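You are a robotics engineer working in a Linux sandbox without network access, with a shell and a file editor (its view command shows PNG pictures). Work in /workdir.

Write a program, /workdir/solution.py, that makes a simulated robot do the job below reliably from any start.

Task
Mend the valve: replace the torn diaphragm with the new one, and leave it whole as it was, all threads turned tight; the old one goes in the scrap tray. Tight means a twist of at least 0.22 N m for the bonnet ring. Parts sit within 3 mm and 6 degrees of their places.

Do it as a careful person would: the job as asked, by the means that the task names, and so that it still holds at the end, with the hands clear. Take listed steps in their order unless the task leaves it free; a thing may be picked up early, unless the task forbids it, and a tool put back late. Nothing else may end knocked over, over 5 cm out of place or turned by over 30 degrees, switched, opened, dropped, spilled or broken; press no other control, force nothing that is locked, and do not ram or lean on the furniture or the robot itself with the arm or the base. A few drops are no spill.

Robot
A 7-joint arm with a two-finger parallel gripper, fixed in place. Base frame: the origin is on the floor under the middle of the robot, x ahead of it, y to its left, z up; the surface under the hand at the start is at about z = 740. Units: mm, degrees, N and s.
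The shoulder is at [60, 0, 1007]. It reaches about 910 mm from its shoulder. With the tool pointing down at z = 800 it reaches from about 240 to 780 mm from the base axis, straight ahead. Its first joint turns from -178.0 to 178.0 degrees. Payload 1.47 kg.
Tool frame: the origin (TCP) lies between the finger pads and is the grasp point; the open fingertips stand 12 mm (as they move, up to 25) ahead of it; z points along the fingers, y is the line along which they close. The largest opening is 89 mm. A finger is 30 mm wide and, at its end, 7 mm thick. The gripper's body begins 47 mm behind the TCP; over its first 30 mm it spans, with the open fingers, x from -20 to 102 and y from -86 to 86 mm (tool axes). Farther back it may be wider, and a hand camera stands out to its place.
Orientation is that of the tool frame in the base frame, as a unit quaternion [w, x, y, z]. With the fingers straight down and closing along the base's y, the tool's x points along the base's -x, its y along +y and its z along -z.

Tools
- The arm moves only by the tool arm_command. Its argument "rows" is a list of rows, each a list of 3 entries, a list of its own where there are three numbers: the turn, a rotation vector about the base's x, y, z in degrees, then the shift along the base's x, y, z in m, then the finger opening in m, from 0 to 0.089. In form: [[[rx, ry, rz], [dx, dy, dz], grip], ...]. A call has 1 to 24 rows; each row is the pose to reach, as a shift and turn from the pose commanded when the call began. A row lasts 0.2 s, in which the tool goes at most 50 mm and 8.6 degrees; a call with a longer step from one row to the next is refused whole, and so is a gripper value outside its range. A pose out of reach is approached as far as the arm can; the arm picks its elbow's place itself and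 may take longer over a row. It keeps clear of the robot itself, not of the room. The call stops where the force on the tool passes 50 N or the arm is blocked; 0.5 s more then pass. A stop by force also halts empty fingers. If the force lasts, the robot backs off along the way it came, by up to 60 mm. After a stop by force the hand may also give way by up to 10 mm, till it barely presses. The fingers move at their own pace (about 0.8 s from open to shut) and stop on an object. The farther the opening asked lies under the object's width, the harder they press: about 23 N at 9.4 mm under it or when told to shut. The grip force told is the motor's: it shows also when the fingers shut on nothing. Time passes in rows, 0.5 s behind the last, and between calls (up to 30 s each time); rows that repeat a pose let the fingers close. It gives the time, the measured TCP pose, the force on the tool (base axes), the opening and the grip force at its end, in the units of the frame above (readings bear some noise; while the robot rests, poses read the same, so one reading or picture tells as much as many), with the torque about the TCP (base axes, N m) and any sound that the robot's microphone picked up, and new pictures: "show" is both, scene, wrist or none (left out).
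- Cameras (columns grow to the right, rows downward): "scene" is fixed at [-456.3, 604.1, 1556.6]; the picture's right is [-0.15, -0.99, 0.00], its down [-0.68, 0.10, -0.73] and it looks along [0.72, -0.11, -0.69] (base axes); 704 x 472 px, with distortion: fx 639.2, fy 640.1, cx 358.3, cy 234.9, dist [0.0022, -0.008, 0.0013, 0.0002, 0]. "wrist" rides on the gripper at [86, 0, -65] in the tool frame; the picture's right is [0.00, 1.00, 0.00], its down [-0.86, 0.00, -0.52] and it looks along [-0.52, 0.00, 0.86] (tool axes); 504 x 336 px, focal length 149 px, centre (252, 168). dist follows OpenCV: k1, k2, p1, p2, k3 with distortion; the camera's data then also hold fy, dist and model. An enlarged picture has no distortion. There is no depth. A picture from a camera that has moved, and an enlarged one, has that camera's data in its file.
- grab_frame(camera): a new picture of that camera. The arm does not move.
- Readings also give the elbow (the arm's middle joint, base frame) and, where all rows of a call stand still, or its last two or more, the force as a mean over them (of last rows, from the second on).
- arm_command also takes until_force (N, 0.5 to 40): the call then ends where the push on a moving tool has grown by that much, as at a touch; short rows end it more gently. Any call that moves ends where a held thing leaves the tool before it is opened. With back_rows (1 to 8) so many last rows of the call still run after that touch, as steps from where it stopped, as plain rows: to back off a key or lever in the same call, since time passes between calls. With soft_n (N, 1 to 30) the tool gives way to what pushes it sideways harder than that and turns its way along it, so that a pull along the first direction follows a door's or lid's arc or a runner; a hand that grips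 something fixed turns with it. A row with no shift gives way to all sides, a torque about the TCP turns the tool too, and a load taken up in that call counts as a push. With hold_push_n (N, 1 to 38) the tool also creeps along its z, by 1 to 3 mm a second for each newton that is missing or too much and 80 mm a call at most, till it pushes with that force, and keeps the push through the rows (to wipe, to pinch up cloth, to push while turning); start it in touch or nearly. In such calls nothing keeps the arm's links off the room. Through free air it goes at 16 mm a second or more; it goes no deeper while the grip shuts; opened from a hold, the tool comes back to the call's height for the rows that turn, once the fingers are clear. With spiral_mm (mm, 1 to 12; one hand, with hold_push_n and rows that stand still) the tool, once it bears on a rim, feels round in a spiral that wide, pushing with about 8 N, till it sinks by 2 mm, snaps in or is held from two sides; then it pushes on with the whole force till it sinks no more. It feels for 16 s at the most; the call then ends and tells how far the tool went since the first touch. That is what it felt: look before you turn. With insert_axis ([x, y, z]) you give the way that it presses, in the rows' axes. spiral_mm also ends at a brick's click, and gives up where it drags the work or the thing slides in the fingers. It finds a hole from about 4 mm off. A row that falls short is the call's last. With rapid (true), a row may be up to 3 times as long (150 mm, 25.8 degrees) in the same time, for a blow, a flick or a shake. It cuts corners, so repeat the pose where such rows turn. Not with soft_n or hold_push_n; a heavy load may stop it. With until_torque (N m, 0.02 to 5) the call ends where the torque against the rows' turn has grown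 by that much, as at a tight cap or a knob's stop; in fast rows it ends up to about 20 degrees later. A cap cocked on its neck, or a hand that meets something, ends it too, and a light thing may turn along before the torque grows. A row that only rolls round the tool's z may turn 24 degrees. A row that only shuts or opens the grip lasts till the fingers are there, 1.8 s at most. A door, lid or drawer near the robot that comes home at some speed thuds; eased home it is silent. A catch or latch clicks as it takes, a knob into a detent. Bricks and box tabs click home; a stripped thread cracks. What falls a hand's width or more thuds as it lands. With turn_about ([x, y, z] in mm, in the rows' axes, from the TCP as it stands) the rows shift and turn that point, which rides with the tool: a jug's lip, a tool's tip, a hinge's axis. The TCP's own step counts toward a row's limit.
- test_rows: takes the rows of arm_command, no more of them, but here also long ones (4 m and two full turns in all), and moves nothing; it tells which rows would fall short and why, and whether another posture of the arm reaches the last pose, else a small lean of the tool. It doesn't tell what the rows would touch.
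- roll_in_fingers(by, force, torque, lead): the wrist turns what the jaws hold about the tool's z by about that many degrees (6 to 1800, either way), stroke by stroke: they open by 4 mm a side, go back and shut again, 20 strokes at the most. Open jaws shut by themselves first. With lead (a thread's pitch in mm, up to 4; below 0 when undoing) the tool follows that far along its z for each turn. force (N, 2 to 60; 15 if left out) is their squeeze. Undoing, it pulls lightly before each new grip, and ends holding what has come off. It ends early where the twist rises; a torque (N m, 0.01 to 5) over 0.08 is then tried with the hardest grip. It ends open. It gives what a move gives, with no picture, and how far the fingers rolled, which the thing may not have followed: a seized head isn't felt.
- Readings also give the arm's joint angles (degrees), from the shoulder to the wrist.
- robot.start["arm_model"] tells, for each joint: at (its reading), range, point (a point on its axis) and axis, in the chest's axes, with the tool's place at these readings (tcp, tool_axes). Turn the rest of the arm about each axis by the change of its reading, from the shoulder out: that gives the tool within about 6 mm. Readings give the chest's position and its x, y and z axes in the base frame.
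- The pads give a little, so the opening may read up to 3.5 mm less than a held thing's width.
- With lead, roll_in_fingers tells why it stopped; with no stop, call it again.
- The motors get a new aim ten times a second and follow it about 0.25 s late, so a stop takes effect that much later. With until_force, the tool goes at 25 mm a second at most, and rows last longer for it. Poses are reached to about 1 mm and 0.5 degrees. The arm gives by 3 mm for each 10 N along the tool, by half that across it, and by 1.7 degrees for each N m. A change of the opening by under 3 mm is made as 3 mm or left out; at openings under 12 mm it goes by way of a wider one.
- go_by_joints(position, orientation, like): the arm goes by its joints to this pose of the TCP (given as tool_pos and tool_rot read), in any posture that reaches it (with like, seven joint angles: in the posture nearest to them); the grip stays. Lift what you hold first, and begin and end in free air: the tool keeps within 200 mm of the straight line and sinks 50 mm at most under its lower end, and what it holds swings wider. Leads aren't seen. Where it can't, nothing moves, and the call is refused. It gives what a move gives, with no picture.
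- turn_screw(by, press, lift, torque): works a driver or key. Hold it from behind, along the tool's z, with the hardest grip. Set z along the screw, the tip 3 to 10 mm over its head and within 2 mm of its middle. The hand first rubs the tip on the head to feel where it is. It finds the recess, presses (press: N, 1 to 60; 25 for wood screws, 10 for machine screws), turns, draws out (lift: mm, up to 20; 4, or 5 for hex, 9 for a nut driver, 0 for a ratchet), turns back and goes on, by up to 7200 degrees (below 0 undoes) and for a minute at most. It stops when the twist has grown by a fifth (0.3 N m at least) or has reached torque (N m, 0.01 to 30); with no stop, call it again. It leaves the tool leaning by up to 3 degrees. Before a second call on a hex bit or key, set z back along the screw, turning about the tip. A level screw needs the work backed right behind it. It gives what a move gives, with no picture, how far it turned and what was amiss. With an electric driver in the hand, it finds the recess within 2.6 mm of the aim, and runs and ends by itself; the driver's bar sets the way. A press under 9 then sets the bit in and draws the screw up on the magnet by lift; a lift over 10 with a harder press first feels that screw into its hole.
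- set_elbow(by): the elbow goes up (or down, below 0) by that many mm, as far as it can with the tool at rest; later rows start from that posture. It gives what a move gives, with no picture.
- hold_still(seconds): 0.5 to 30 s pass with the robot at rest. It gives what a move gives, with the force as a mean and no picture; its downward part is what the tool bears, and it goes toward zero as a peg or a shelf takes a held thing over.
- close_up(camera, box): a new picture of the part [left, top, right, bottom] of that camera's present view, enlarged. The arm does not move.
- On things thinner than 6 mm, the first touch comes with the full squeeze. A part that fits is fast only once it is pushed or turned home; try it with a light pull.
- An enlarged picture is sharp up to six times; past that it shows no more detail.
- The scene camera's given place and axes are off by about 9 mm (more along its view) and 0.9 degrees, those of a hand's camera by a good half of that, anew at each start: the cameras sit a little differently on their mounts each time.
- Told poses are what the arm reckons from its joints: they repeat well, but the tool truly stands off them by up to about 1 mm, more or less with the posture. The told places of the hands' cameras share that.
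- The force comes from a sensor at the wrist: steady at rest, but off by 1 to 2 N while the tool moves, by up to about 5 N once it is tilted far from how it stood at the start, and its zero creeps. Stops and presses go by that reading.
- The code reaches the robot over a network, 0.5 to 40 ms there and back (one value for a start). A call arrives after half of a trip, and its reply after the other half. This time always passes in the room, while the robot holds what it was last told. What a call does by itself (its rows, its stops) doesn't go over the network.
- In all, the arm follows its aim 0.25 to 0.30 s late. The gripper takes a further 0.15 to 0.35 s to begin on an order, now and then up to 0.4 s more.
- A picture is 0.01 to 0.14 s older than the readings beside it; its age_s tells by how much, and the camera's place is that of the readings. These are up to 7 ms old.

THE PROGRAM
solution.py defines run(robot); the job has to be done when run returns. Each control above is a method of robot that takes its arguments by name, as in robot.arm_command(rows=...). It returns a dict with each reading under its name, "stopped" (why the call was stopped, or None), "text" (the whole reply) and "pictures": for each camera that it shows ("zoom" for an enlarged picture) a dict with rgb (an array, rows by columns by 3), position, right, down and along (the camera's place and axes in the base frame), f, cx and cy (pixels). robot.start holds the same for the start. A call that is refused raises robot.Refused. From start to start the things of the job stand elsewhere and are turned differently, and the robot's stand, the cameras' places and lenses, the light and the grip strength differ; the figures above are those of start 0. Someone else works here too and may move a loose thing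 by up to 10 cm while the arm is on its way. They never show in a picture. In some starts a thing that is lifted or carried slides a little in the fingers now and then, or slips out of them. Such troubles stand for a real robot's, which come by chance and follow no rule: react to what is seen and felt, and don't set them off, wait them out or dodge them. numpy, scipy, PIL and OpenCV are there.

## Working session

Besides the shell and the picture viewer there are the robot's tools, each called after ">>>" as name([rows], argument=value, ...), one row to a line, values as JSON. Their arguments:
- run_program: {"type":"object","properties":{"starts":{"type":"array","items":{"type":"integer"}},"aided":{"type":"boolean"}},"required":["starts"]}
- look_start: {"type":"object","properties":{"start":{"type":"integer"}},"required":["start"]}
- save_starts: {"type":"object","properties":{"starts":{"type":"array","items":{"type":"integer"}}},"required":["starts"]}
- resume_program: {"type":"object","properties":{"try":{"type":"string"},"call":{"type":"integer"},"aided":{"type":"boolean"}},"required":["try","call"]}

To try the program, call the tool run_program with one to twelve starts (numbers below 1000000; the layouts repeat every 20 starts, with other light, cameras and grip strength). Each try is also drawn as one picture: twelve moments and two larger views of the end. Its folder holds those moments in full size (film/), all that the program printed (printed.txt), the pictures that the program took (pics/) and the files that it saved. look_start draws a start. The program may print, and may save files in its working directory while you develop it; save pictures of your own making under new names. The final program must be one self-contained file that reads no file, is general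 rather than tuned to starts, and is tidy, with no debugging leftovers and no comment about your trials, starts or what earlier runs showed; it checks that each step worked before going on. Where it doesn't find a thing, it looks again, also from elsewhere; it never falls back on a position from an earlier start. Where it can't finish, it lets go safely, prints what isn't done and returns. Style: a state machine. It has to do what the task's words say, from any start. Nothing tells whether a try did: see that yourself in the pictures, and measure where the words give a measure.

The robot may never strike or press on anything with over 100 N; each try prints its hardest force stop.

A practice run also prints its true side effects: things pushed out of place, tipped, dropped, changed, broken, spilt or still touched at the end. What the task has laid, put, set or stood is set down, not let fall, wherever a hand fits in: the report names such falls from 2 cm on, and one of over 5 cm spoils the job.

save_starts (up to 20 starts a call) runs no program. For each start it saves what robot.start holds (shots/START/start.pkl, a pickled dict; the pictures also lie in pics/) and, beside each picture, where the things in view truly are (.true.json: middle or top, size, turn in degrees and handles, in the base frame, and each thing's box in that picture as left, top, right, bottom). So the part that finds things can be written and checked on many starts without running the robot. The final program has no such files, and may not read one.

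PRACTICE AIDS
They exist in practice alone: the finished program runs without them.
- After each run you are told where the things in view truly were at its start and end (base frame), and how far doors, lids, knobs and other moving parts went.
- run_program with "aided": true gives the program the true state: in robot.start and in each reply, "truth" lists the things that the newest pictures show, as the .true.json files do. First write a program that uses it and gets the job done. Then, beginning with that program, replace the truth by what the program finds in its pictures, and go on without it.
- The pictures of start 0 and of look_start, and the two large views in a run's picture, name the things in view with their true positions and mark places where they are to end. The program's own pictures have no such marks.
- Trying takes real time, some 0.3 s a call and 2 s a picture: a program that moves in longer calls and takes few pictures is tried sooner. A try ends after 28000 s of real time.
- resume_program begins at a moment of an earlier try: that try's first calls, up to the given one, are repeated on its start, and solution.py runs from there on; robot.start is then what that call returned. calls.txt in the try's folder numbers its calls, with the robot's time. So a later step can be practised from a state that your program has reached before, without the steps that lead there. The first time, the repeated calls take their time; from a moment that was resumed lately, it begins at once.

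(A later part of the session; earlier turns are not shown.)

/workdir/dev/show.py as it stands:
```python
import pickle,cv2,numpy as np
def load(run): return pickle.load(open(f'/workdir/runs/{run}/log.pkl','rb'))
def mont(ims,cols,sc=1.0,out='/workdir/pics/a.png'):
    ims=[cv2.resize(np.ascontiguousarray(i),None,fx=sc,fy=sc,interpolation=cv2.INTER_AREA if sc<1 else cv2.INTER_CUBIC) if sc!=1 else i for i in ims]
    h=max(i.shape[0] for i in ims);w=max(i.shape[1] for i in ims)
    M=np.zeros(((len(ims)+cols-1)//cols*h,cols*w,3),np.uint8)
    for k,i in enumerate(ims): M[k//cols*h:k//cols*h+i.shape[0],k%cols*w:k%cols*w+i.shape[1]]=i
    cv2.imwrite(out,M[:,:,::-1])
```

```bash
cd /workdir && ls && ls dev src runs && cat dev/mk.sh && wc -l src/*.py && cat src/a_vision.py src/b_colour.py
```

```text
__pycache__
dev
lib0.py
mm.py
mont.py
pics
runs
shots
solution.py
src
start0
dev:
aided1.py
anom.py
base1.py
bund.py
cal.pkl
dims.py
fix.pkl
h.py
harness.py
ins.py
mk.sh
o0.txt
o1.txt
show.py
sol.py
spr.py
st.py
t.py
t2.py
t3.py
t4.py
v0.py

runs:
002_start1
003_start4
004_start4
005_start4
006_start4
007_start4
008_start4
009_start0
009_start1
009_start2
009_start3
009_start5
009_start6
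009_start7
009_start8
010_start8
011_start8
012_start8
013_start10
013_start11
013_start12
013_start13
013_start14
013_start15
013_start16
013_start17
013_start18
013_start19
013_start27
013_start9
014_start0
014_start12
014_start2
014_start3
015_start3
016_start3
017_start3
018_start1
018_start10
018_start11
018_start15
018_start18
018_start19
018_start3
018_start4
018_start5
018_start6
018_start7
018_start9

src:
a_vision.py
b_colour.py
c_arm.py
d_job.py
cd /workdir/src; cat [a-z]_*.py > /workdir/dev/sol.py
cat /workdir/dev/sol.py /workdir/dev/harness.py $1 > /workdir/solution.py; python3 -m py_compile /workdir/solution.py
  355 src/a_vision.py
   37 src/b_colour.py
  147 src/c_arm.py
  592 src/d_job.py
 1131 total
import itertools
from collections import namedtuple

import cv2
import numpy as np
from scipy.spatial.transform import Rotation

UP = np.array([0.0, 0.0, 1.0])
TABLE = 740.0
RIM = TABLE + 72.0          # the mouth of the valve's body

Pose = namedtuple("Pose", "at axes")     # origin, and a matrix with the axes as columns


def unit(v):
    return v / np.maximum(np.linalg.norm(v, axis=-1, keepdims=True), 1e-9)


def turn(vector):
    """The matrix of a rotation vector in degrees."""
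    return Rotation.from_rotvec(np.asarray(vector, float), degrees=True).as_matrix()


def heading(degrees):
    return turn(UP * degrees)[:, 0]


def bearing(v):
    return np.degrees(np.arctan2(v[1], v[0]))


def wrap(degrees):
    return (degrees + 180.0) % 360.0 - 180.0


def level(point, z):
    return np.array([point[0], point[1], z], float)


def apart(a, b):
    return float(np.hypot(a[0] - b[0], a[1] - b[1]))


def upright(point, z):
    return Pose(level(point, z), np.eye(3))


def tilt(pose):
    return float(np.degrees(np.arccos(np.clip(pose.axes[2, 2], -1, 1))))


def grid(*axes):
    return np.array(list(itertools.product(*axes)), float)


def span(half, step):
    return np.arange(-np.floor(half / step), np.floor(half / step) + 1) * step


def fingertip(opening):
    """How far the fingertips stand ahead of the TCP."""
    return float(np.interp(opening, [0, 18, 36, 58, 75, 89], [24.6, 25.5, 24.7, 21.5, 17.4, 12.4]))


# ---------------------------------------------------------------- shapes

def circle(radius, z):
    a = np.linspace(0, 2 * np.pi, int(24 + 2 * radius), endpoint=False)
    return (np.c_[radius * np.cos(a), radius * np.sin(a), np.full(len(a), z)],
            np.c_[-np.sin(a), np.cos(a), np.zeros(len(a))])


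def line(start, end, step):
    start, end = np.array(start, float), np.array(end, float)
    count = max(2, int(np.linalg.norm(end - start) / step))
    return np.linspace(start, end, count + 2)[1:-1], np.tile(unit(end - start), (count, 1))


def joined(curves):
    return tuple(np.vstack(c) for c in zip(*curves))


class Turned:
    """A round part: its outline in (radius, height), and the corners and walls that show as edges."""
    phases = (0,)

    def __init__(self, outline, corners, walls=()):
        self.outline = np.array(outline, float)
        self.circles = joined([circle(*outline[i]) for i in corners])
        self.walls = [(outline[i][0], outline[i][1], outline[i + 1][1]) for i in walls]
        solid = np.zeros((1000, 400), np.uint8)
        cv2.fillPoly(solid, [np.round((self.outline + [0, 30]) * 10).astype(np.int32)], 1)
        self.solid = cv2.erode(solid, np.ones((5, 5), np.uint8), borderType=cv2.BORDER_REFLECT)

    def edges(self, eye):
        curves = [self.circles]
        for radius, low, high in self.walls:
            far = np.hypot(eye[0], eye[1])
            if far > 1.2 * radius:
                for side in (1, -1):
                    foot = radius * heading(bearing(eye) + side * np.degrees(np.arccos(radius / far)))
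                    curves.append(line(foot + low * UP, foot + high * UP, 2.0))
        return joined(curves)

    def hides(self, points, eye):
        steps = np.r_[0.6, 1.2, np.arange(2.0, 70.0)]
        rays = points[:, None] + unit(eye - points)[:, None] * steps[:, None]
        r = np.minimum(np.hypot(rays[..., 0], rays[..., 1]) * 10, 399).astype(int)
        z = np.clip((rays[..., 2] + 30) * 10, 0, 999).astype(int)
        return self.solid[z, r].any(1)


class Coil:
    """The spring: five turns of wire between two flat rings."""
    phases = range(0, 360, 30)

    def __init__(self, radius=8.3, wire=0.7, height=26.0, turns=5):
        a = np.linspace(0, 2 * np.pi * turns, 22 * turns)
        rise = (height - 2 * wire) / a[-1]
        helix = (np.c_[radius * np.cos(a), radius * np.sin(a), wire + rise * a],
                 unit(np.c_[-np.sin(a), np.cos(a), np.full(len(a), rise / radius)]))
        self.centre, self.along = joined([helix, circle(radius, wire), circle(radius, height - wire)])
        self.outline = np.array([(radius + wire, 0), (radius + wire, height)])
        self.wire = wire

    def edges(self, eye):
        side = self.wire * unit(np.cross(self.along, eye - self.centre))
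        return joined([(self.centre + side, self.along), (self.centre - side, self.along)])

    def hides(self, points, eye):
        return np.zeros(len(points), bool)


BODY = Turned([(0, -29), (24.6, -29), (24.6, -1.2), (23.6, 0), (19.9, 0), (18.7, -1.3), (18.7, -8), (0, -8)],
              corners=(2, 3, 4, 5))
DISC = Turned([(0, 0), (18, 0.35), (18.1, 2.2), (17.7, 2.85), (13.5, 2.8), (12, 3.4), (10.5, 2.8), (6.63, 2.85),
               (6.63, 16.3), (5.1, 18), (0, 18)], corners=(1, 2, 3, 5, 7, 8, 9), walls=(7,))
HOOP = Turned([(14.2, 0), (17.1, 0), (18.1, 1.2), (18.1, 14.25), (17.1, 15.3), (13.95, 15)],
              corners=(0, 2, 3, 4, 5), walls=(2,))
CAP = Turned([(0, 0), (24.5, 0), (24.5, 3.3), (21.65, 4), (21.65, 23), (19.8, 25.6), (10.9, 26), (10.9, 39),
              (9.9, 40), (0, 40)], corners=(1, 2, 3, 4, 5, 7, 8), walls=(3,))
NUT = Turned([(25, 0), (28.9, 0), (28.9, 19.8), (28, 21.2), (22.4, 21), (22.4, 18), (25, 18)],
             corners=(1, 2, 3, 4), walls=(1,))
COIL = Coil()


# ---------------------------------------------------------------- pictures

def sample(image, pixels):
    """The image's values at these pixels, zero outside of it."""
    flat = pixels.reshape(-1, 2).astype(np.float32)
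    padded = np.vstack([flat, np.zeros((-len(flat) % 1000, 2), np.float32)]).reshape(-1, 1000, 2)
    values = cv2.remap(image, padded, None, cv2.INTER_LINEAR).reshape(padded.shape[0] * 1000, -1)
    return values[:len(flat)].reshape(*pixels.shape[:-1], -1)


class View:
    """A picture with its camera, the hand that may hide part of it, and the field of its edges."""

    def __init__(self, picture, hand=None, opening=0.0, mount_error=np.zeros(6)):
        self.rgb, self.f = picture["rgb"], picture["f"]
        self.centre = np.array([picture["cx"], picture["cy"]]) - 0.5
        self.size = np.array(self.rgb.shape[1::-1])
        axes = np.array([picture["right"], picture["down"], picture["along"]])
        self.told = Pose(np.array(picture["position"], float), Rotation.from_matrix(axes.T).as_matrix())
        self.hand, self.opening = hand, opening
        self.correct(mount_error)
        smooth = cv2.GaussianBlur(np.sqrt(self.rgb.astype(np.float32) + 4), (0, 0), 0.9)
        gx, gy = cv2.Sobel(smooth, -1, 1, 0) / 8, cv2.Sobel(smooth, -1, 0, 1) / 8
        xx, yy, xy = (gx * gx).sum(2), (gy * gy).sum(2), (gx * gy).sum(2)
        grain = np.float32(12 * np.median(xx + yy) + 1e-3)
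        self.strength = np.dstack([xx - yy, 2 * xy]) / grain
        self.field = np.dstack([xx - yy, 2 * xy]) / (xx + yy + grain)[..., None]

    def correct(self, mount_error):
        self.eye = self.told.at + self.told.axes @ mount_error[:3]
        self.axes = self.told.axes @ turn(mount_error[3:])

    def project(self, points):
        local = (points - self.eye) @ self.axes
        return local[..., :2] / np.maximum(local[..., 2:], 1e-3) * self.f + self.centre

    def lift(self, pixels, z):
        """Where the rays through these pixels come to height z."""
        flat = (np.asarray(pixels, float) - self.centre) / self.f
        rays = np.concatenate([flat, np.ones_like(flat[..., :1])], -1) @ self.axes.T
        return self.eye + rays * ((z - self.eye[2]) / np.minimum(rays[..., 2:], -1e-3))

    def scale(self, point):
        """Pixels to the millimetre at this point."""
        return self.f / max((point - self.eye) @ self.axes[:, 2], 1.0)

    def shows(self, points):
        """Which points lie in the picture and aren't behind the hand."""
        pixels = self.project(points)
        seen = (pixels > 3).all(-1) & (pixels < self.size - 4).all(-1)
        if self.hand is not None:
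            start = (points - self.hand.at) @ self.hand.axes
            way = (self.eye - points) @ self.hand.axes
            pad, tip = self.opening / 2 + 0.2, fingertip(self.opening)
            boxes = (((-16, pad, -60), (16, pad + 8.5, tip + 0.7)), ((-16, pad, -60), (16, pad + 18, tip - 16)),
                     ((-25, -1, -100), (25, 80, -40)))
            for (low, high), side in itertools.product(boxes, (1, -1)):
                mirror = np.array([1, side, 1])
                a, b = ((np.array(c) - start * mirror) / (way * mirror + 1e-9) for c in (low, high))
                seen &= np.minimum(np.maximum(a, b).min(-1), 1) <= np.maximum(np.minimum(a, b).max(-1), 0)
        return seen

    def trace(self, points, tangents):
        """The pixels of points on edges, and the edges' normals there."""
        pixels = self.project(points)
        along = unit(self.project(points + 0.1 * tangents) - pixels)
        return pixels, along[..., ::-1] * [-1, 1]

    def agreement(self, pixels, normals, field=None):
        """How well the picture has edges with these normals at these pixels, from -1 to 1."""
        values = sample(self.field if field is None else field, pixels)
        nx, ny = normals[..., 0], normals[..., 1]
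        return values[..., 0] * (nx * nx - ny * ny) + values[..., 1] * 2 * nx * ny

    def nearest_edges(self, pixels, normals, reach):
        """How many pixels along each normal the nearest good edge lies, and its weight."""
        steps = span(reach + 0.5, 0.5)
        along = pixels[:, None] + steps[:, None] * normals[:, None]
        height = np.sqrt(np.maximum(self.agreement(along, normals[:, None], self.strength), 0))
        inner = height[:, 1:-1]
        peaks = (inner >= height[:, :-2]) & (inner > height[:, 2:])
        merit = peaks * inner / (inner + 1.5) * np.exp(-1.5 * (steps[1:-1] / reach) ** 2)
        best = merit.argmax(1) + 1
        a, b, c = (height[np.arange(len(best)), best + k] for k in (-1, 0, 1))
        offset = steps[best] + np.clip(0.25 * (a - c) / np.minimum(a - 2 * b + c, -1e-6), -0.5, 0.5)
        return offset, (merit.max(1) > 0) * b * b / (b * b + 1) / (1 + (3 * offset / reach) ** 2)


# ---------------------------------------------------------------- fitting shapes to pictures

def outline_in(view, shapes, pose, others=()):
    """The visible edge points and their tangents, for (shape, height) pairs stacked at a pose."""
    placed = [(shape, Pose(pose.at + z * pose.axes[:, 2], pose.axes)) for shape, z in shapes]
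    curves = []
    for shape, (at, axes) in placed:
        points, tangents = shape.edges(np.linalg.solve(axes, view.eye - at))
        curves.append((points @ axes.T + at, tangents @ axes.T))
    points, tangents = joined(curves)
    seen = view.shows(points)
    for shape, (at, axes) in placed + list(others):
        seen &= ~shape.hides(np.linalg.solve(axes, (points - at).T).T, np.linalg.solve(axes, view.eye - at))
    return points[seen], tangents[seen]


def quality(views, shapes, pose, others=()):
    """The share of the shapes' edges that the pictures show at this pose."""
    values = [view.agreement(*view.trace(*edges)) for view in views
              for edges in [outline_in(view, shapes, pose, others)] if len(edges[0])]
    return float(sum(v.sum() for v in values) / max(sum(len(v) for v in values), 60 * len(views)))


def scan(view, shapes, poses, shifts, step, others=(), keep=4):
    """The few distinct shifted poses at which the edges agree best with the picture."""
    blurred = cv2.GaussianBlur(view.field, (0, 0), max(0.55 * step * view.scale(poses[0].at), 0.6))
    found = []
    for pose in poses:
        points, tangents = outline_in(view, shapes, pose, others)
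        if len(points) < 15:
            continue
        thin = max(1, len(points) // 110)
        points, normals = points[::thin], view.trace(points[::thin], tangents[::thin])[1]
        score = np.concatenate([view.agreement(view.project(points + some[:, None]), normals, blurred).mean(1)
                                for some in np.array_split(shifts, len(shifts) // 4000 + 1)])
        for _ in range(keep):
            best = score.argmax()
            found.append((score[best], Pose(pose.at + shifts[best], pose.axes)))
            score[np.linalg.norm(shifts - shifts[best], axis=1) < 2.5 * step] = -1
    return [pose for _, pose in sorted(found, key=lambda item: -item[0])[:keep]]


def edge_errors(view, points, tangents, reach):
    """For each point: the pixels to its edge, their weight, and their change as the point moves."""
    pixels, normals = view.trace(points, tangents)
    offset, weight = view.nearest_edges(pixels, normals, max(2.0, reach * view.scale(points.mean(0))))
    local = (points - view.eye) @ view.axes
    slope = np.c_[normals, -(normals * local[:, :2]).sum(1) / local[:, 2]] * view.f / local[:, 2:]
    return offset, weight, slope @ view.axes.T


def refine(views, shapes, pose, freedom, others=(), frame=np.eye(3), reaches=(1.5, 1.0, 0.7, 0.5, 0.4, 0.4)):
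    """Draws a pose onto the edges; freedom gives its leeway along (mm) and about (degrees) the frame's axes."""
    prior, moved = np.diag(4.0 / np.square(freedom)), np.zeros(6)
    for reach in reaches:
        normal, pull = prior.copy(), -prior @ moved
        for view in views:
            points, tangents = outline_in(view, shapes, pose, others)
            if len(points) > 10:
                offset, weight, slope = edge_errors(view, points, tangents, reach)
                rows = np.hstack([slope @ frame, np.radians(np.cross(points - pose.at, slope)) @ frame])
                normal += rows.T @ (rows * weight[:, None])
                pull += rows.T @ (weight * offset)
        step = np.linalg.solve(normal, pull)
        moved += step
        pose = Pose(pose.at + frame @ step[:3], turn(frame @ step[3:]) @ pose.axes)
    return pose


def best_fit(views, shapes, guesses, freedom, others=(), frame=np.eye(3)):
    """The best of the refined guesses, as (quality, pose)."""
    poses = [refine(views, shapes, guess, freedom, others, frame) for guess in guesses]
    return max(((quality(views, shapes, pose, others), pose) for pose in poses),
               key=lambda item: item[0], default=(0.0, None))


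def spun(shape, pose):
    """The pose at each turn about its own axis that makes the shape look different."""
    return [Pose(pose.at, pose.axes @ turn(UP * phase)) for phase in shape.phases]


WHOLE_VALVE = ((NUT, -12.0), (CAP, 0.0))


def calibrate(views, valve):
    """The hand camera's mounting error and the valve's axis, from views all round the shut valve."""
    def rows_for(view, points, slope):
        about = np.radians(np.cross(points - view.eye, slope))
        return np.hstack([-slope @ view.told.axes, -about @ view.told.axes, slope[:, :2]])

    seen_at = []
    for view in views:
        view.correct(np.zeros(6))
        pose = upright(valve, RIM)
        frame = np.c_[view.axes[:, :2], unit(pose.at + 15 * UP - view.eye)]
        shifts = grid(span(30, 1.2), span(30, 1.2), span(20, 5.0)) @ frame.T
        guesses = scan(view, WHOLE_VALVE, [pose], shifts, 1.2)
        seen_at.append(best_fit([view], WHOLE_VALVE, guesses, [5, 5, 5, 0.5, 0.5, 0.01])[1] or pose)
    prior, state = np.diag([0.1, 0.1, 0.05, 10, 10, 10, 0.01, 0.01]), np.zeros(8)
    for reach in (None,) * 5 + (1.2, 0.8, 0.6, 0.5, 0.4, 0.4):
        normal, pull = prior.copy(), -prior @ state
        pose = upright(valve[:2] + state[6:], RIM)
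        for view, seen in zip(views, seen_at):
            view.correct(state[:6])
            points, tangents = outline_in(view, WHOLE_VALVE, pose)
            if len(points) < 10:
                continue
            offset, weight, slope = edge_errors(view, points, tangents, reach or 1.0)
            if reach is None:
                pixels, normals = view.trace(points, tangents)
                view.correct(np.zeros(6))
                offset = ((view.project((points - pose.at) @ seen.axes.T + seen.at) - pixels) * normals).sum(1)
                weight = np.full(len(offset), 1 / (1 + np.abs(offset).mean()))
            rows = rows_for(view, points, slope)
            normal += rows.T @ (rows * weight[:, None])
            pull += rows.T @ (weight * offset)
        state += np.linalg.solve(normal, pull)
    for view in views:
        view.correct(state[:6])
    pose = upright(valve[:2] + state[6:], RIM)
    return state[:6], pose.at, [quality([view], WHOLE_VALVE, pose) for view in views]


# ---------------------------------------------------------------- finding things by colour

Patch = namedtuple("Patch", "at area points")


def colour_patches(view, colour, z):
    """The patches of a colour, laid onto the level plane at height z (area in square millimetres)."""
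    light = cv2.GaussianBlur(view.rgb.astype(np.float32), (0, 0), 0.8)
    red, green, blue = np.moveaxis(np.log(light + 6), 2, 0)
    mask = {"green": (green - red > 0.25) & (green - blue > 0.12),
            "blue": (blue - red > 0.4) & (blue - green > 0.2),
            "red": (red - green > 0.6) & (red - 2 * green + blue > 0.5)}[colour]
    mask = cv2.morphologyEx(mask.astype(np.uint8), cv2.MORPH_CLOSE, np.ones((3, 3), np.uint8))
    count, labels, stats, _ = cv2.connectedComponentsWithStats(mask)
    patches = []
    for label in range(1, count):
        if stats[label, cv2.CC_STAT_AREA] >= 10:
            points = view.lift(np.argwhere(labels == label)[:, ::-1], z)
            hull = cv2.convexHull(points[:, :2].astype(np.float32))[:, 0]
            patches.append(Patch(level((hull.min(0) + hull.max(0)) / 2, z), cv2.contourArea(hull), hull))
    return patches


def changes(before, after):
    """The places on the table where the later views have edges that the earlier ones lack, strongest first."""
    found = []
    for old, new in zip(before, after):
        rows, columns = np.mgrid[:new.size[1], :new.size[0]]
        pixels = old.project(new.lift(np.dstack([columns, rows]), TABLE))
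        known = cv2.dilate(sample(np.linalg.norm(old.field, axis=2), pixels)[..., 0], np.ones((5, 5), np.uint8))
        known[((pixels < 2) | (pixels > old.size - 3)).any(2)] = 1
        fresh = cv2.GaussianBlur(np.maximum(np.linalg.norm(new.field, axis=2) - known - 0.15, 0), (0, 0), 9)
        peaks = (fresh == cv2.dilate(fresh, np.ones((25, 25), np.uint8))) & (fresh > 0.008)
        found += [(fresh[row, column], new.lift([column, row], TABLE + 9)) for row, column in np.argwhere(peaks)]
    return [place for _, place in sorted(found, key=lambda item: -item[0])]
```

```bash
cd /workdir && cat src/c_arm.py && cat dev/harness.py && cat dev/h.py && cat dev/st.py
```

```text
# ---------------------------------------------------------------- the arm

SHOULDER = np.array([60.0, 0.0, 1007.0])
WRIST = 247.0               # from the TCP back to the wrist's pivot
WIDE = 89.0
STILL = Pose(np.zeros(3), np.eye(3))


class Trouble(Exception):
    """A step went wrong in a way that a fresh look may mend."""


class Aim(namedtuple("Aim", "at yaw lean")):
    """A pose of the hand: yaw is the bearing of its camera's side, and lean raises that side."""

    @property
    def axes(self):
        return turn(UP * self.yaw) @ turn([0, -self.lean, 0]) @ np.diag([1.0, -1.0, -1.0])

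    def raised(self, by):
        return self._replace(at=self.at + by * UP)

    def reach(self):
        return np.linalg.norm(self.at - WRIST * self.axes[:, 2] - SHOULDER)


def wrist_zero(point):
    """The yaw at which the last joint stands in the middle of its range."""
    return bearing(point - SHOULDER)


def clearance(aim, opening, obstacles):
    """The least distance from these points to the hand and to the room it sweeps on its way in."""
    local = (obstacles - aim.at) @ aim.axes
    local[:, 1] = np.abs(local[:, 1])
    pad, tip = opening / 2, fingertip(opening)
    boxes = (((-15, pad), (15, pad + 8), tip), ((-15, pad), (15, pad + 18), tip - 16),
             ((-18, pad), (18, pad + 42), -12), ((-22, -70), (22, 70), -45), ((0, -50), (104, 50), -45),
             ((-45, -45), (45, 45), -90))
    gaps = []
    for low, high, end in boxes:
        outside = np.c_[np.maximum(low - local[:, :2], local[:, :2] - high), local[:, 2] - end]
        gaps.append(np.linalg.norm(np.maximum(outside, 0), axis=1) + np.minimum(outside.max(1), 0))
    return float(np.min(gaps))


class Arm:
    def __init__(self, robot):
        self.robot = robot
        self.opening = WIDE
        self.mount_error = np.zeros(6)
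        self.take(robot.start)
        self.lens = View(robot.start["pictures"]["wrist"], self.hand, self.width)
        self.mount = Pose((self.lens.eye - self.hand.at) @ self.hand.axes, self.hand.axes.T @ self.lens.axes)

    def take(self, reply):
        """Keeps the readings of a reply and returns why the call stopped, if it did."""
        w, x, y, z = reply["tool_rot"]
        self.hand = Pose(np.array(reply["tool_pos"], float), Rotation.from_quat([x, y, z, w]).as_matrix())
        self.width, self.joints = reply["grip_width"], reply["joint angles"]
        rough = wrist_zero(self.hand.at) - self.joints[6]
        yaw = rough + wrap(bearing(self.hand.axes[:, 1]) + 90 - rough)
        self.aim = Aim(self.hand.at, yaw, np.degrees(np.arctan2(self.hand.axes[2, 0], -self.hand.axes[2, 2])))
        return reply["stopped"]

    def follow(self, way, **guards):
        """Runs through poses, the first of which is the present one."""
        for first in range(0, len(way) - 1, 24):
            base = way[first]
            rows = [[Rotation.from_matrix(axes @ base.axes.T).as_rotvec(degrees=True).tolist(),
                     ((at - base.at) / 1000).tolist(), self.opening / 1000] for at, axes in way[first + 1:first + 25]]
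            stopped = self.take(self.robot.arm_command(rows=rows, **guards))
            if stopped:
                return stopped
        return None

    def move(self, aim, step=40.0, **guards):
        """Goes to a pose through free air; a stop or a shortfall is trouble."""
        start = self.aim
        count = int(max(np.linalg.norm(aim.at - start.at) / step,
                        np.hypot(aim.yaw - start.yaw, aim.lean - start.lean) / 7)) + 1
        askew = Rotation.from_matrix(self.hand.axes @ start.axes.T).as_rotvec(degrees=True)
        way = []
        for share in np.r_[np.linspace(0, 1, count + 1), 1]:
            between = Aim(*(a + share * (b - a) for a, b in zip(start, aim)))
            way.append(Pose(between.at, turn((1 - share) * askew) @ between.axes))
        stopped = self.follow(way, **guards)
        if stopped or np.linalg.norm(self.hand.at - aim.at) > 6:
            raise Trouble(stopped or "the arm fell short of its aim")

    def shift(self, by, step=40.0, **guards):
        """Shifts the hand as it is turned and returns why it stopped, if it did."""
        count = max(1, int(np.ceil(np.linalg.norm(by) / step)))
        return self.follow([Pose(share * by, np.eye(3)) for share in np.linspace(0, 1, count + 1)], **guards)

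    def settle(self, aim, ahead, within):
        """Goes to a pose, then swings from the wrist, whose steps are the finest, to centre a point ahead of it."""
        self.move(aim, step=10)
        sent, errors = np.zeros(3), []
        for count in range(6):
            miss = level(self.hand.at - aim.at + ahead * (self.hand.axes - aim.axes)[:, 2], 0)
            if np.linalg.norm(miss) < within + 0.03 * count:
                break
            errors.append(miss - sent)
            wanted = -np.mean(errors, axis=0) + min(0.1 * count, 0.25) * heading(137 * count)
            swing = np.cross(self.hand.axes[:, 2], wanted - sent) / (WRIST + ahead)
            self.follow([STILL, Pose(np.cross(swing, WRIST * self.hand.axes[:, 2]), turn(np.degrees(swing)))])
            sent = wanted

    def twisted(self):
        return abs(self.joints[2]) > 20

    def untwist(self):
        """Brings the elbow back into the upright plane through the hand, where the wrist rolls freely."""
        x, y, z, w = Rotation.from_matrix(self.hand.axes).as_quat()
        zero = wrist_zero(self.hand.at)
        self.take(self.robot.go_by_joints(position=self.hand.at.tolist(), orientation=[w, x, y, z],
                                          like=[zero, 0, 0, 110, 0, 70, zero - self.aim.yaw]))

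    def set_fingers(self, opening):
        self.opening = float(np.clip(opening, 0, WIDE))
        self.follow([STILL] * 4)

    def roll(self, **arguments):
        """Turns what is between the fingers, stroke by stroke, and returns why it stopped."""
        stopped = self.take(self.robot.roll_in_fingers(**arguments))
        self.opening = min(self.width, WIDE)
        return stopped or ""

    def wait(self, seconds):
        self.take(self.robot.hold_still(seconds=seconds))

    def look(self, point, half):
        """An enlarged picture from the hand that shows at least half millimetres round a point."""
        lens = self.lens
        lens.told = Pose(self.hand.at + self.hand.axes @ self.mount.at, self.hand.axes @ self.mount.axes)
        lens.correct(self.mount_error)
        extent = np.clip(half * lens.scale(point) / lens.size[1], 1 / 12, 1 / 2) * lens.size
        middle = np.clip(lens.project(point), extent, lens.size - extent)
        box = np.round(np.r_[middle - extent, middle + extent]).astype(int).tolist()
        picture = self.robot.close_up(camera="wrist", box=box)["pictures"]["zoom"]
        return View(picture, self.hand, self.width, self.mount_error)

    def look_from_room(self):
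        return View(self.robot.grab_frame(camera="scene")["pictures"]["scene"])


# ===== DEV HARNESS =====
import pickle as _pk, builtins as _bi, time as _tm, traceback as _tb
np.set_printoptions(suppress=True)
_TR = open('trace.txt', 'w')
def _log(*a): _bi.print(*a, file=_TR, flush=True)
def print(*a): _bi.print(*a); _log('PRINT', *a)
class _Spy:
    def __init__(s, r):
        s._r = r; s.start = r.start; s.Refused = r.Refused; s.n = 0; s.T = {}; s.views = []; s.last = r.start; s.state = ''; s._truth(r.start)
    def _truth(s, o):
        s.now = {}
        for x in o.get('truth', []):
            if 'centre' in x: s.T[x['name']] = x; s.now[x['name']] = x
    def __getattr__(s, name):
        def call(**kw):
            s.n += 1; o = getattr(s._r, name)(**kw); s._truth(o)
            if 'tool_pos' in o: s.last = o
            if name == 'close_up':
                c = {k: v for k, v in o['pictures']['zoom'].items() if k != 'rgb'}
                s.views.append(dict(n=s.n, tag=s.state, cam=c, truth=s.now, at=s.last['tool_pos'], q=s.last['tool_rot'], grip=s.last['grip_width'], fix=s.m.arm.mount_error.copy(), valve=s.m.valve))
                _log(f'  {s.n} look')
            elif 'tool_pos' in o:
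                a = {k: v for k, v in kw.items() if k != 'rows'}
                r = kw.get('rows'); d = f"{len(r)}x{np.round(np.array(r[-1][1]) * 1000, 1).tolist()}" if r else ''
                snd = [l for l in o['text'].splitlines() if 'sound' in l or 'heard' in l]
                _log(f"  {s.n} t{o['time']:.0f} {name[:4]} {d} {a or ''} at{o['tool_pos']} F{o['force']} T{o['torque']} g{o['grip_width']} J{np.round(o['joint angles']).astype(int)[[1, 2, 4, 6]].tolist()} {o.get('fingers rolled', '')} {(o['stopped'] or '')[:90]} {snd or ''}")
            return o
        return call
_NAMES = {'bonnet': 'valve bonnet', 'spring': 'valve spring'}
def _wrap(m, spy):
    def tr():
        if not m.steps: return ''
        x = spy.now.get(_NAMES.get(m.part.name, m.part.name)) or spy.T.get(_NAMES.get(m.part.name, m.part.name))
        return f"TRUE {x['centre']} tilt {x['tilt']} yaw {x['yaw']}" if x else ''
    for name in 'find_valve calibrate survey search locate grip unscrew lift park discard check_standing insert check_seated tighten next_step recover stand_up check_all check_empty'.split():
        if hasattr(m, name):
            def f(g=getattr(m, name), name=name):
                spy.state = f"{name} {m.part.name if m.steps else ''}"; _log(f"STATE {spy.state} -> {m.goal if m.steps else ''} tries {m.tries} call {spy.n}"); return g()
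            f.__name__ = name; setattr(m, name, f)
    for name in 'see_standing see_in_valve see_grasp see_seat see_lying see_resting'.split():
        if hasattr(m, name):
            def f(*a, g=getattr(m, name), name=name, **k):
                t = _tm.process_time(); r = g(*a, **k)
                if name == 'see_grasp': s = f"{r} grasp {m.grasp.at.round(2)} pitch {m.pitch():.1f} foot {m.foot().round(1)} q {_Q[0]:.2f}"
                elif name == 'see_seat': s = f"{m.valve.round(2)} q {_Q[0]:.2f}"
                else: s = f"q {r[0]:.2f} at {r[1].at.round(1)} tilt {tilt(r[1]):.1f}" if r[1] else 'none'
                _log(f"   {name} {s} {tr()} cpu {_tm.process_time() - t:.1f}"); return r
            setattr(m, name, f)
_Q = [0]; _bf = best_fit
def best_fit(*a, **k):
    r = _bf(*a, **k); _Q[0] = r[0]; return r
_cal = calibrate
def calibrate(*a):
    r = _cal(*a); _log('   CAL', r[0].round(2), r[1].round(2), np.round(r[2], 2), 'lastq', round(_Q[0], 2)); return r
def run(robot):
    spy = _Spy(robot); m = Mender(spy); spy.m = m; _wrap(m, spy)
    if '_hook' in globals(): _hook(m, spy)
    try: m.run()
    except Exception: print(_tb.format_exc()[-900:])
    finally:
        _pk.dump(spy.views, open('views.pkl', 'wb'))
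        _log('END', spy.n, 'calls', spy.last['time'], 's; frame', None if m.frame is None else bearing(m.frame[:, 0]))
import sys; sys.path.insert(0,'/workdir/src')
from sol import *
from show import *
import time,glob,os
RUNS=['009_start%d'%i for i in (0,1,2,3,5,6,7,8)]+['013_start%d'%i for i in list(range(9,20))+[27]]
def hand(l): q=l['q']; return Pose(np.array(l['at']),Rotation.from_quat([q[1],q[2],q[3],q[0]]).as_matrix())
def mk(l,fix=np.zeros(6)): return View(l['cam'],hand(l),l['grip'],fix)
def draw(v,shapes,pose,others=(),sc=1.5,im=None,col=(255,0,0)):
    if im is None: im=cv2.resize(v.rgb,None,fx=sc,fy=sc,interpolation=cv2.INTER_CUBIC)
    for u in v.project(outline_in(v,shapes,pose,others)[0]): cv2.circle(im,tuple(np.round((u+.5)*sc-.5).astype(int).tolist()),1,col,-1)
    return im
import sys,re,glob
# summary of traces
for f in sorted(glob.glob(f'/workdir/runs/{sys.argv[1]}*/trace.txt'),key=lambda f:int(re.search(r'start(\d+)',f)[1])):
    T=open(f).read().splitlines(); out=[]; ins={}; cur=None; j3=0; q={}; rolls=[]
    for l in T:
        if l.startswith('STATE'):
            cur=l[6:].split(' -> ')[0]
            if cur.split()[0] in('search','recover','stand_up'): out.append(cur+'@'+l.split()[-1])
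        m=re.search(r'J\[(-?\d+), (-?\d+)',l)
        if m: j3=max(j3,abs(int(m[2])))
        if "'until_force': 1.5" in l and cur.startswith('insert'): ins[cur[7:]]=ins.get(cur[7:],0)+1
        if 'see_grasp False' in l and cur.startswith('insert'): out.append('regrip '+cur[7:])
        if ' roll ' in l: rolls.append(re.search(r'\] (-?[\d.]+) ',l[l.index('J['):])[1].split('.')[0])
        if ' go_b ' in l: out.append('J')
        m=re.search(r'(see_\w+) .*q (-?[\d.]+)',l)
        if m and m[1]!='see_seat' and not cur.startswith('search'): q[m[1][4:9]]=min(q.get(m[1][4:9],1),float(m[2]))
    print(f.split('/')[3],T[-1][4:].split(';')[0],'ins',''.join(str(v) for v in ins.values()),'j3',j3,'roll',','.join(rolls),q,out)
```

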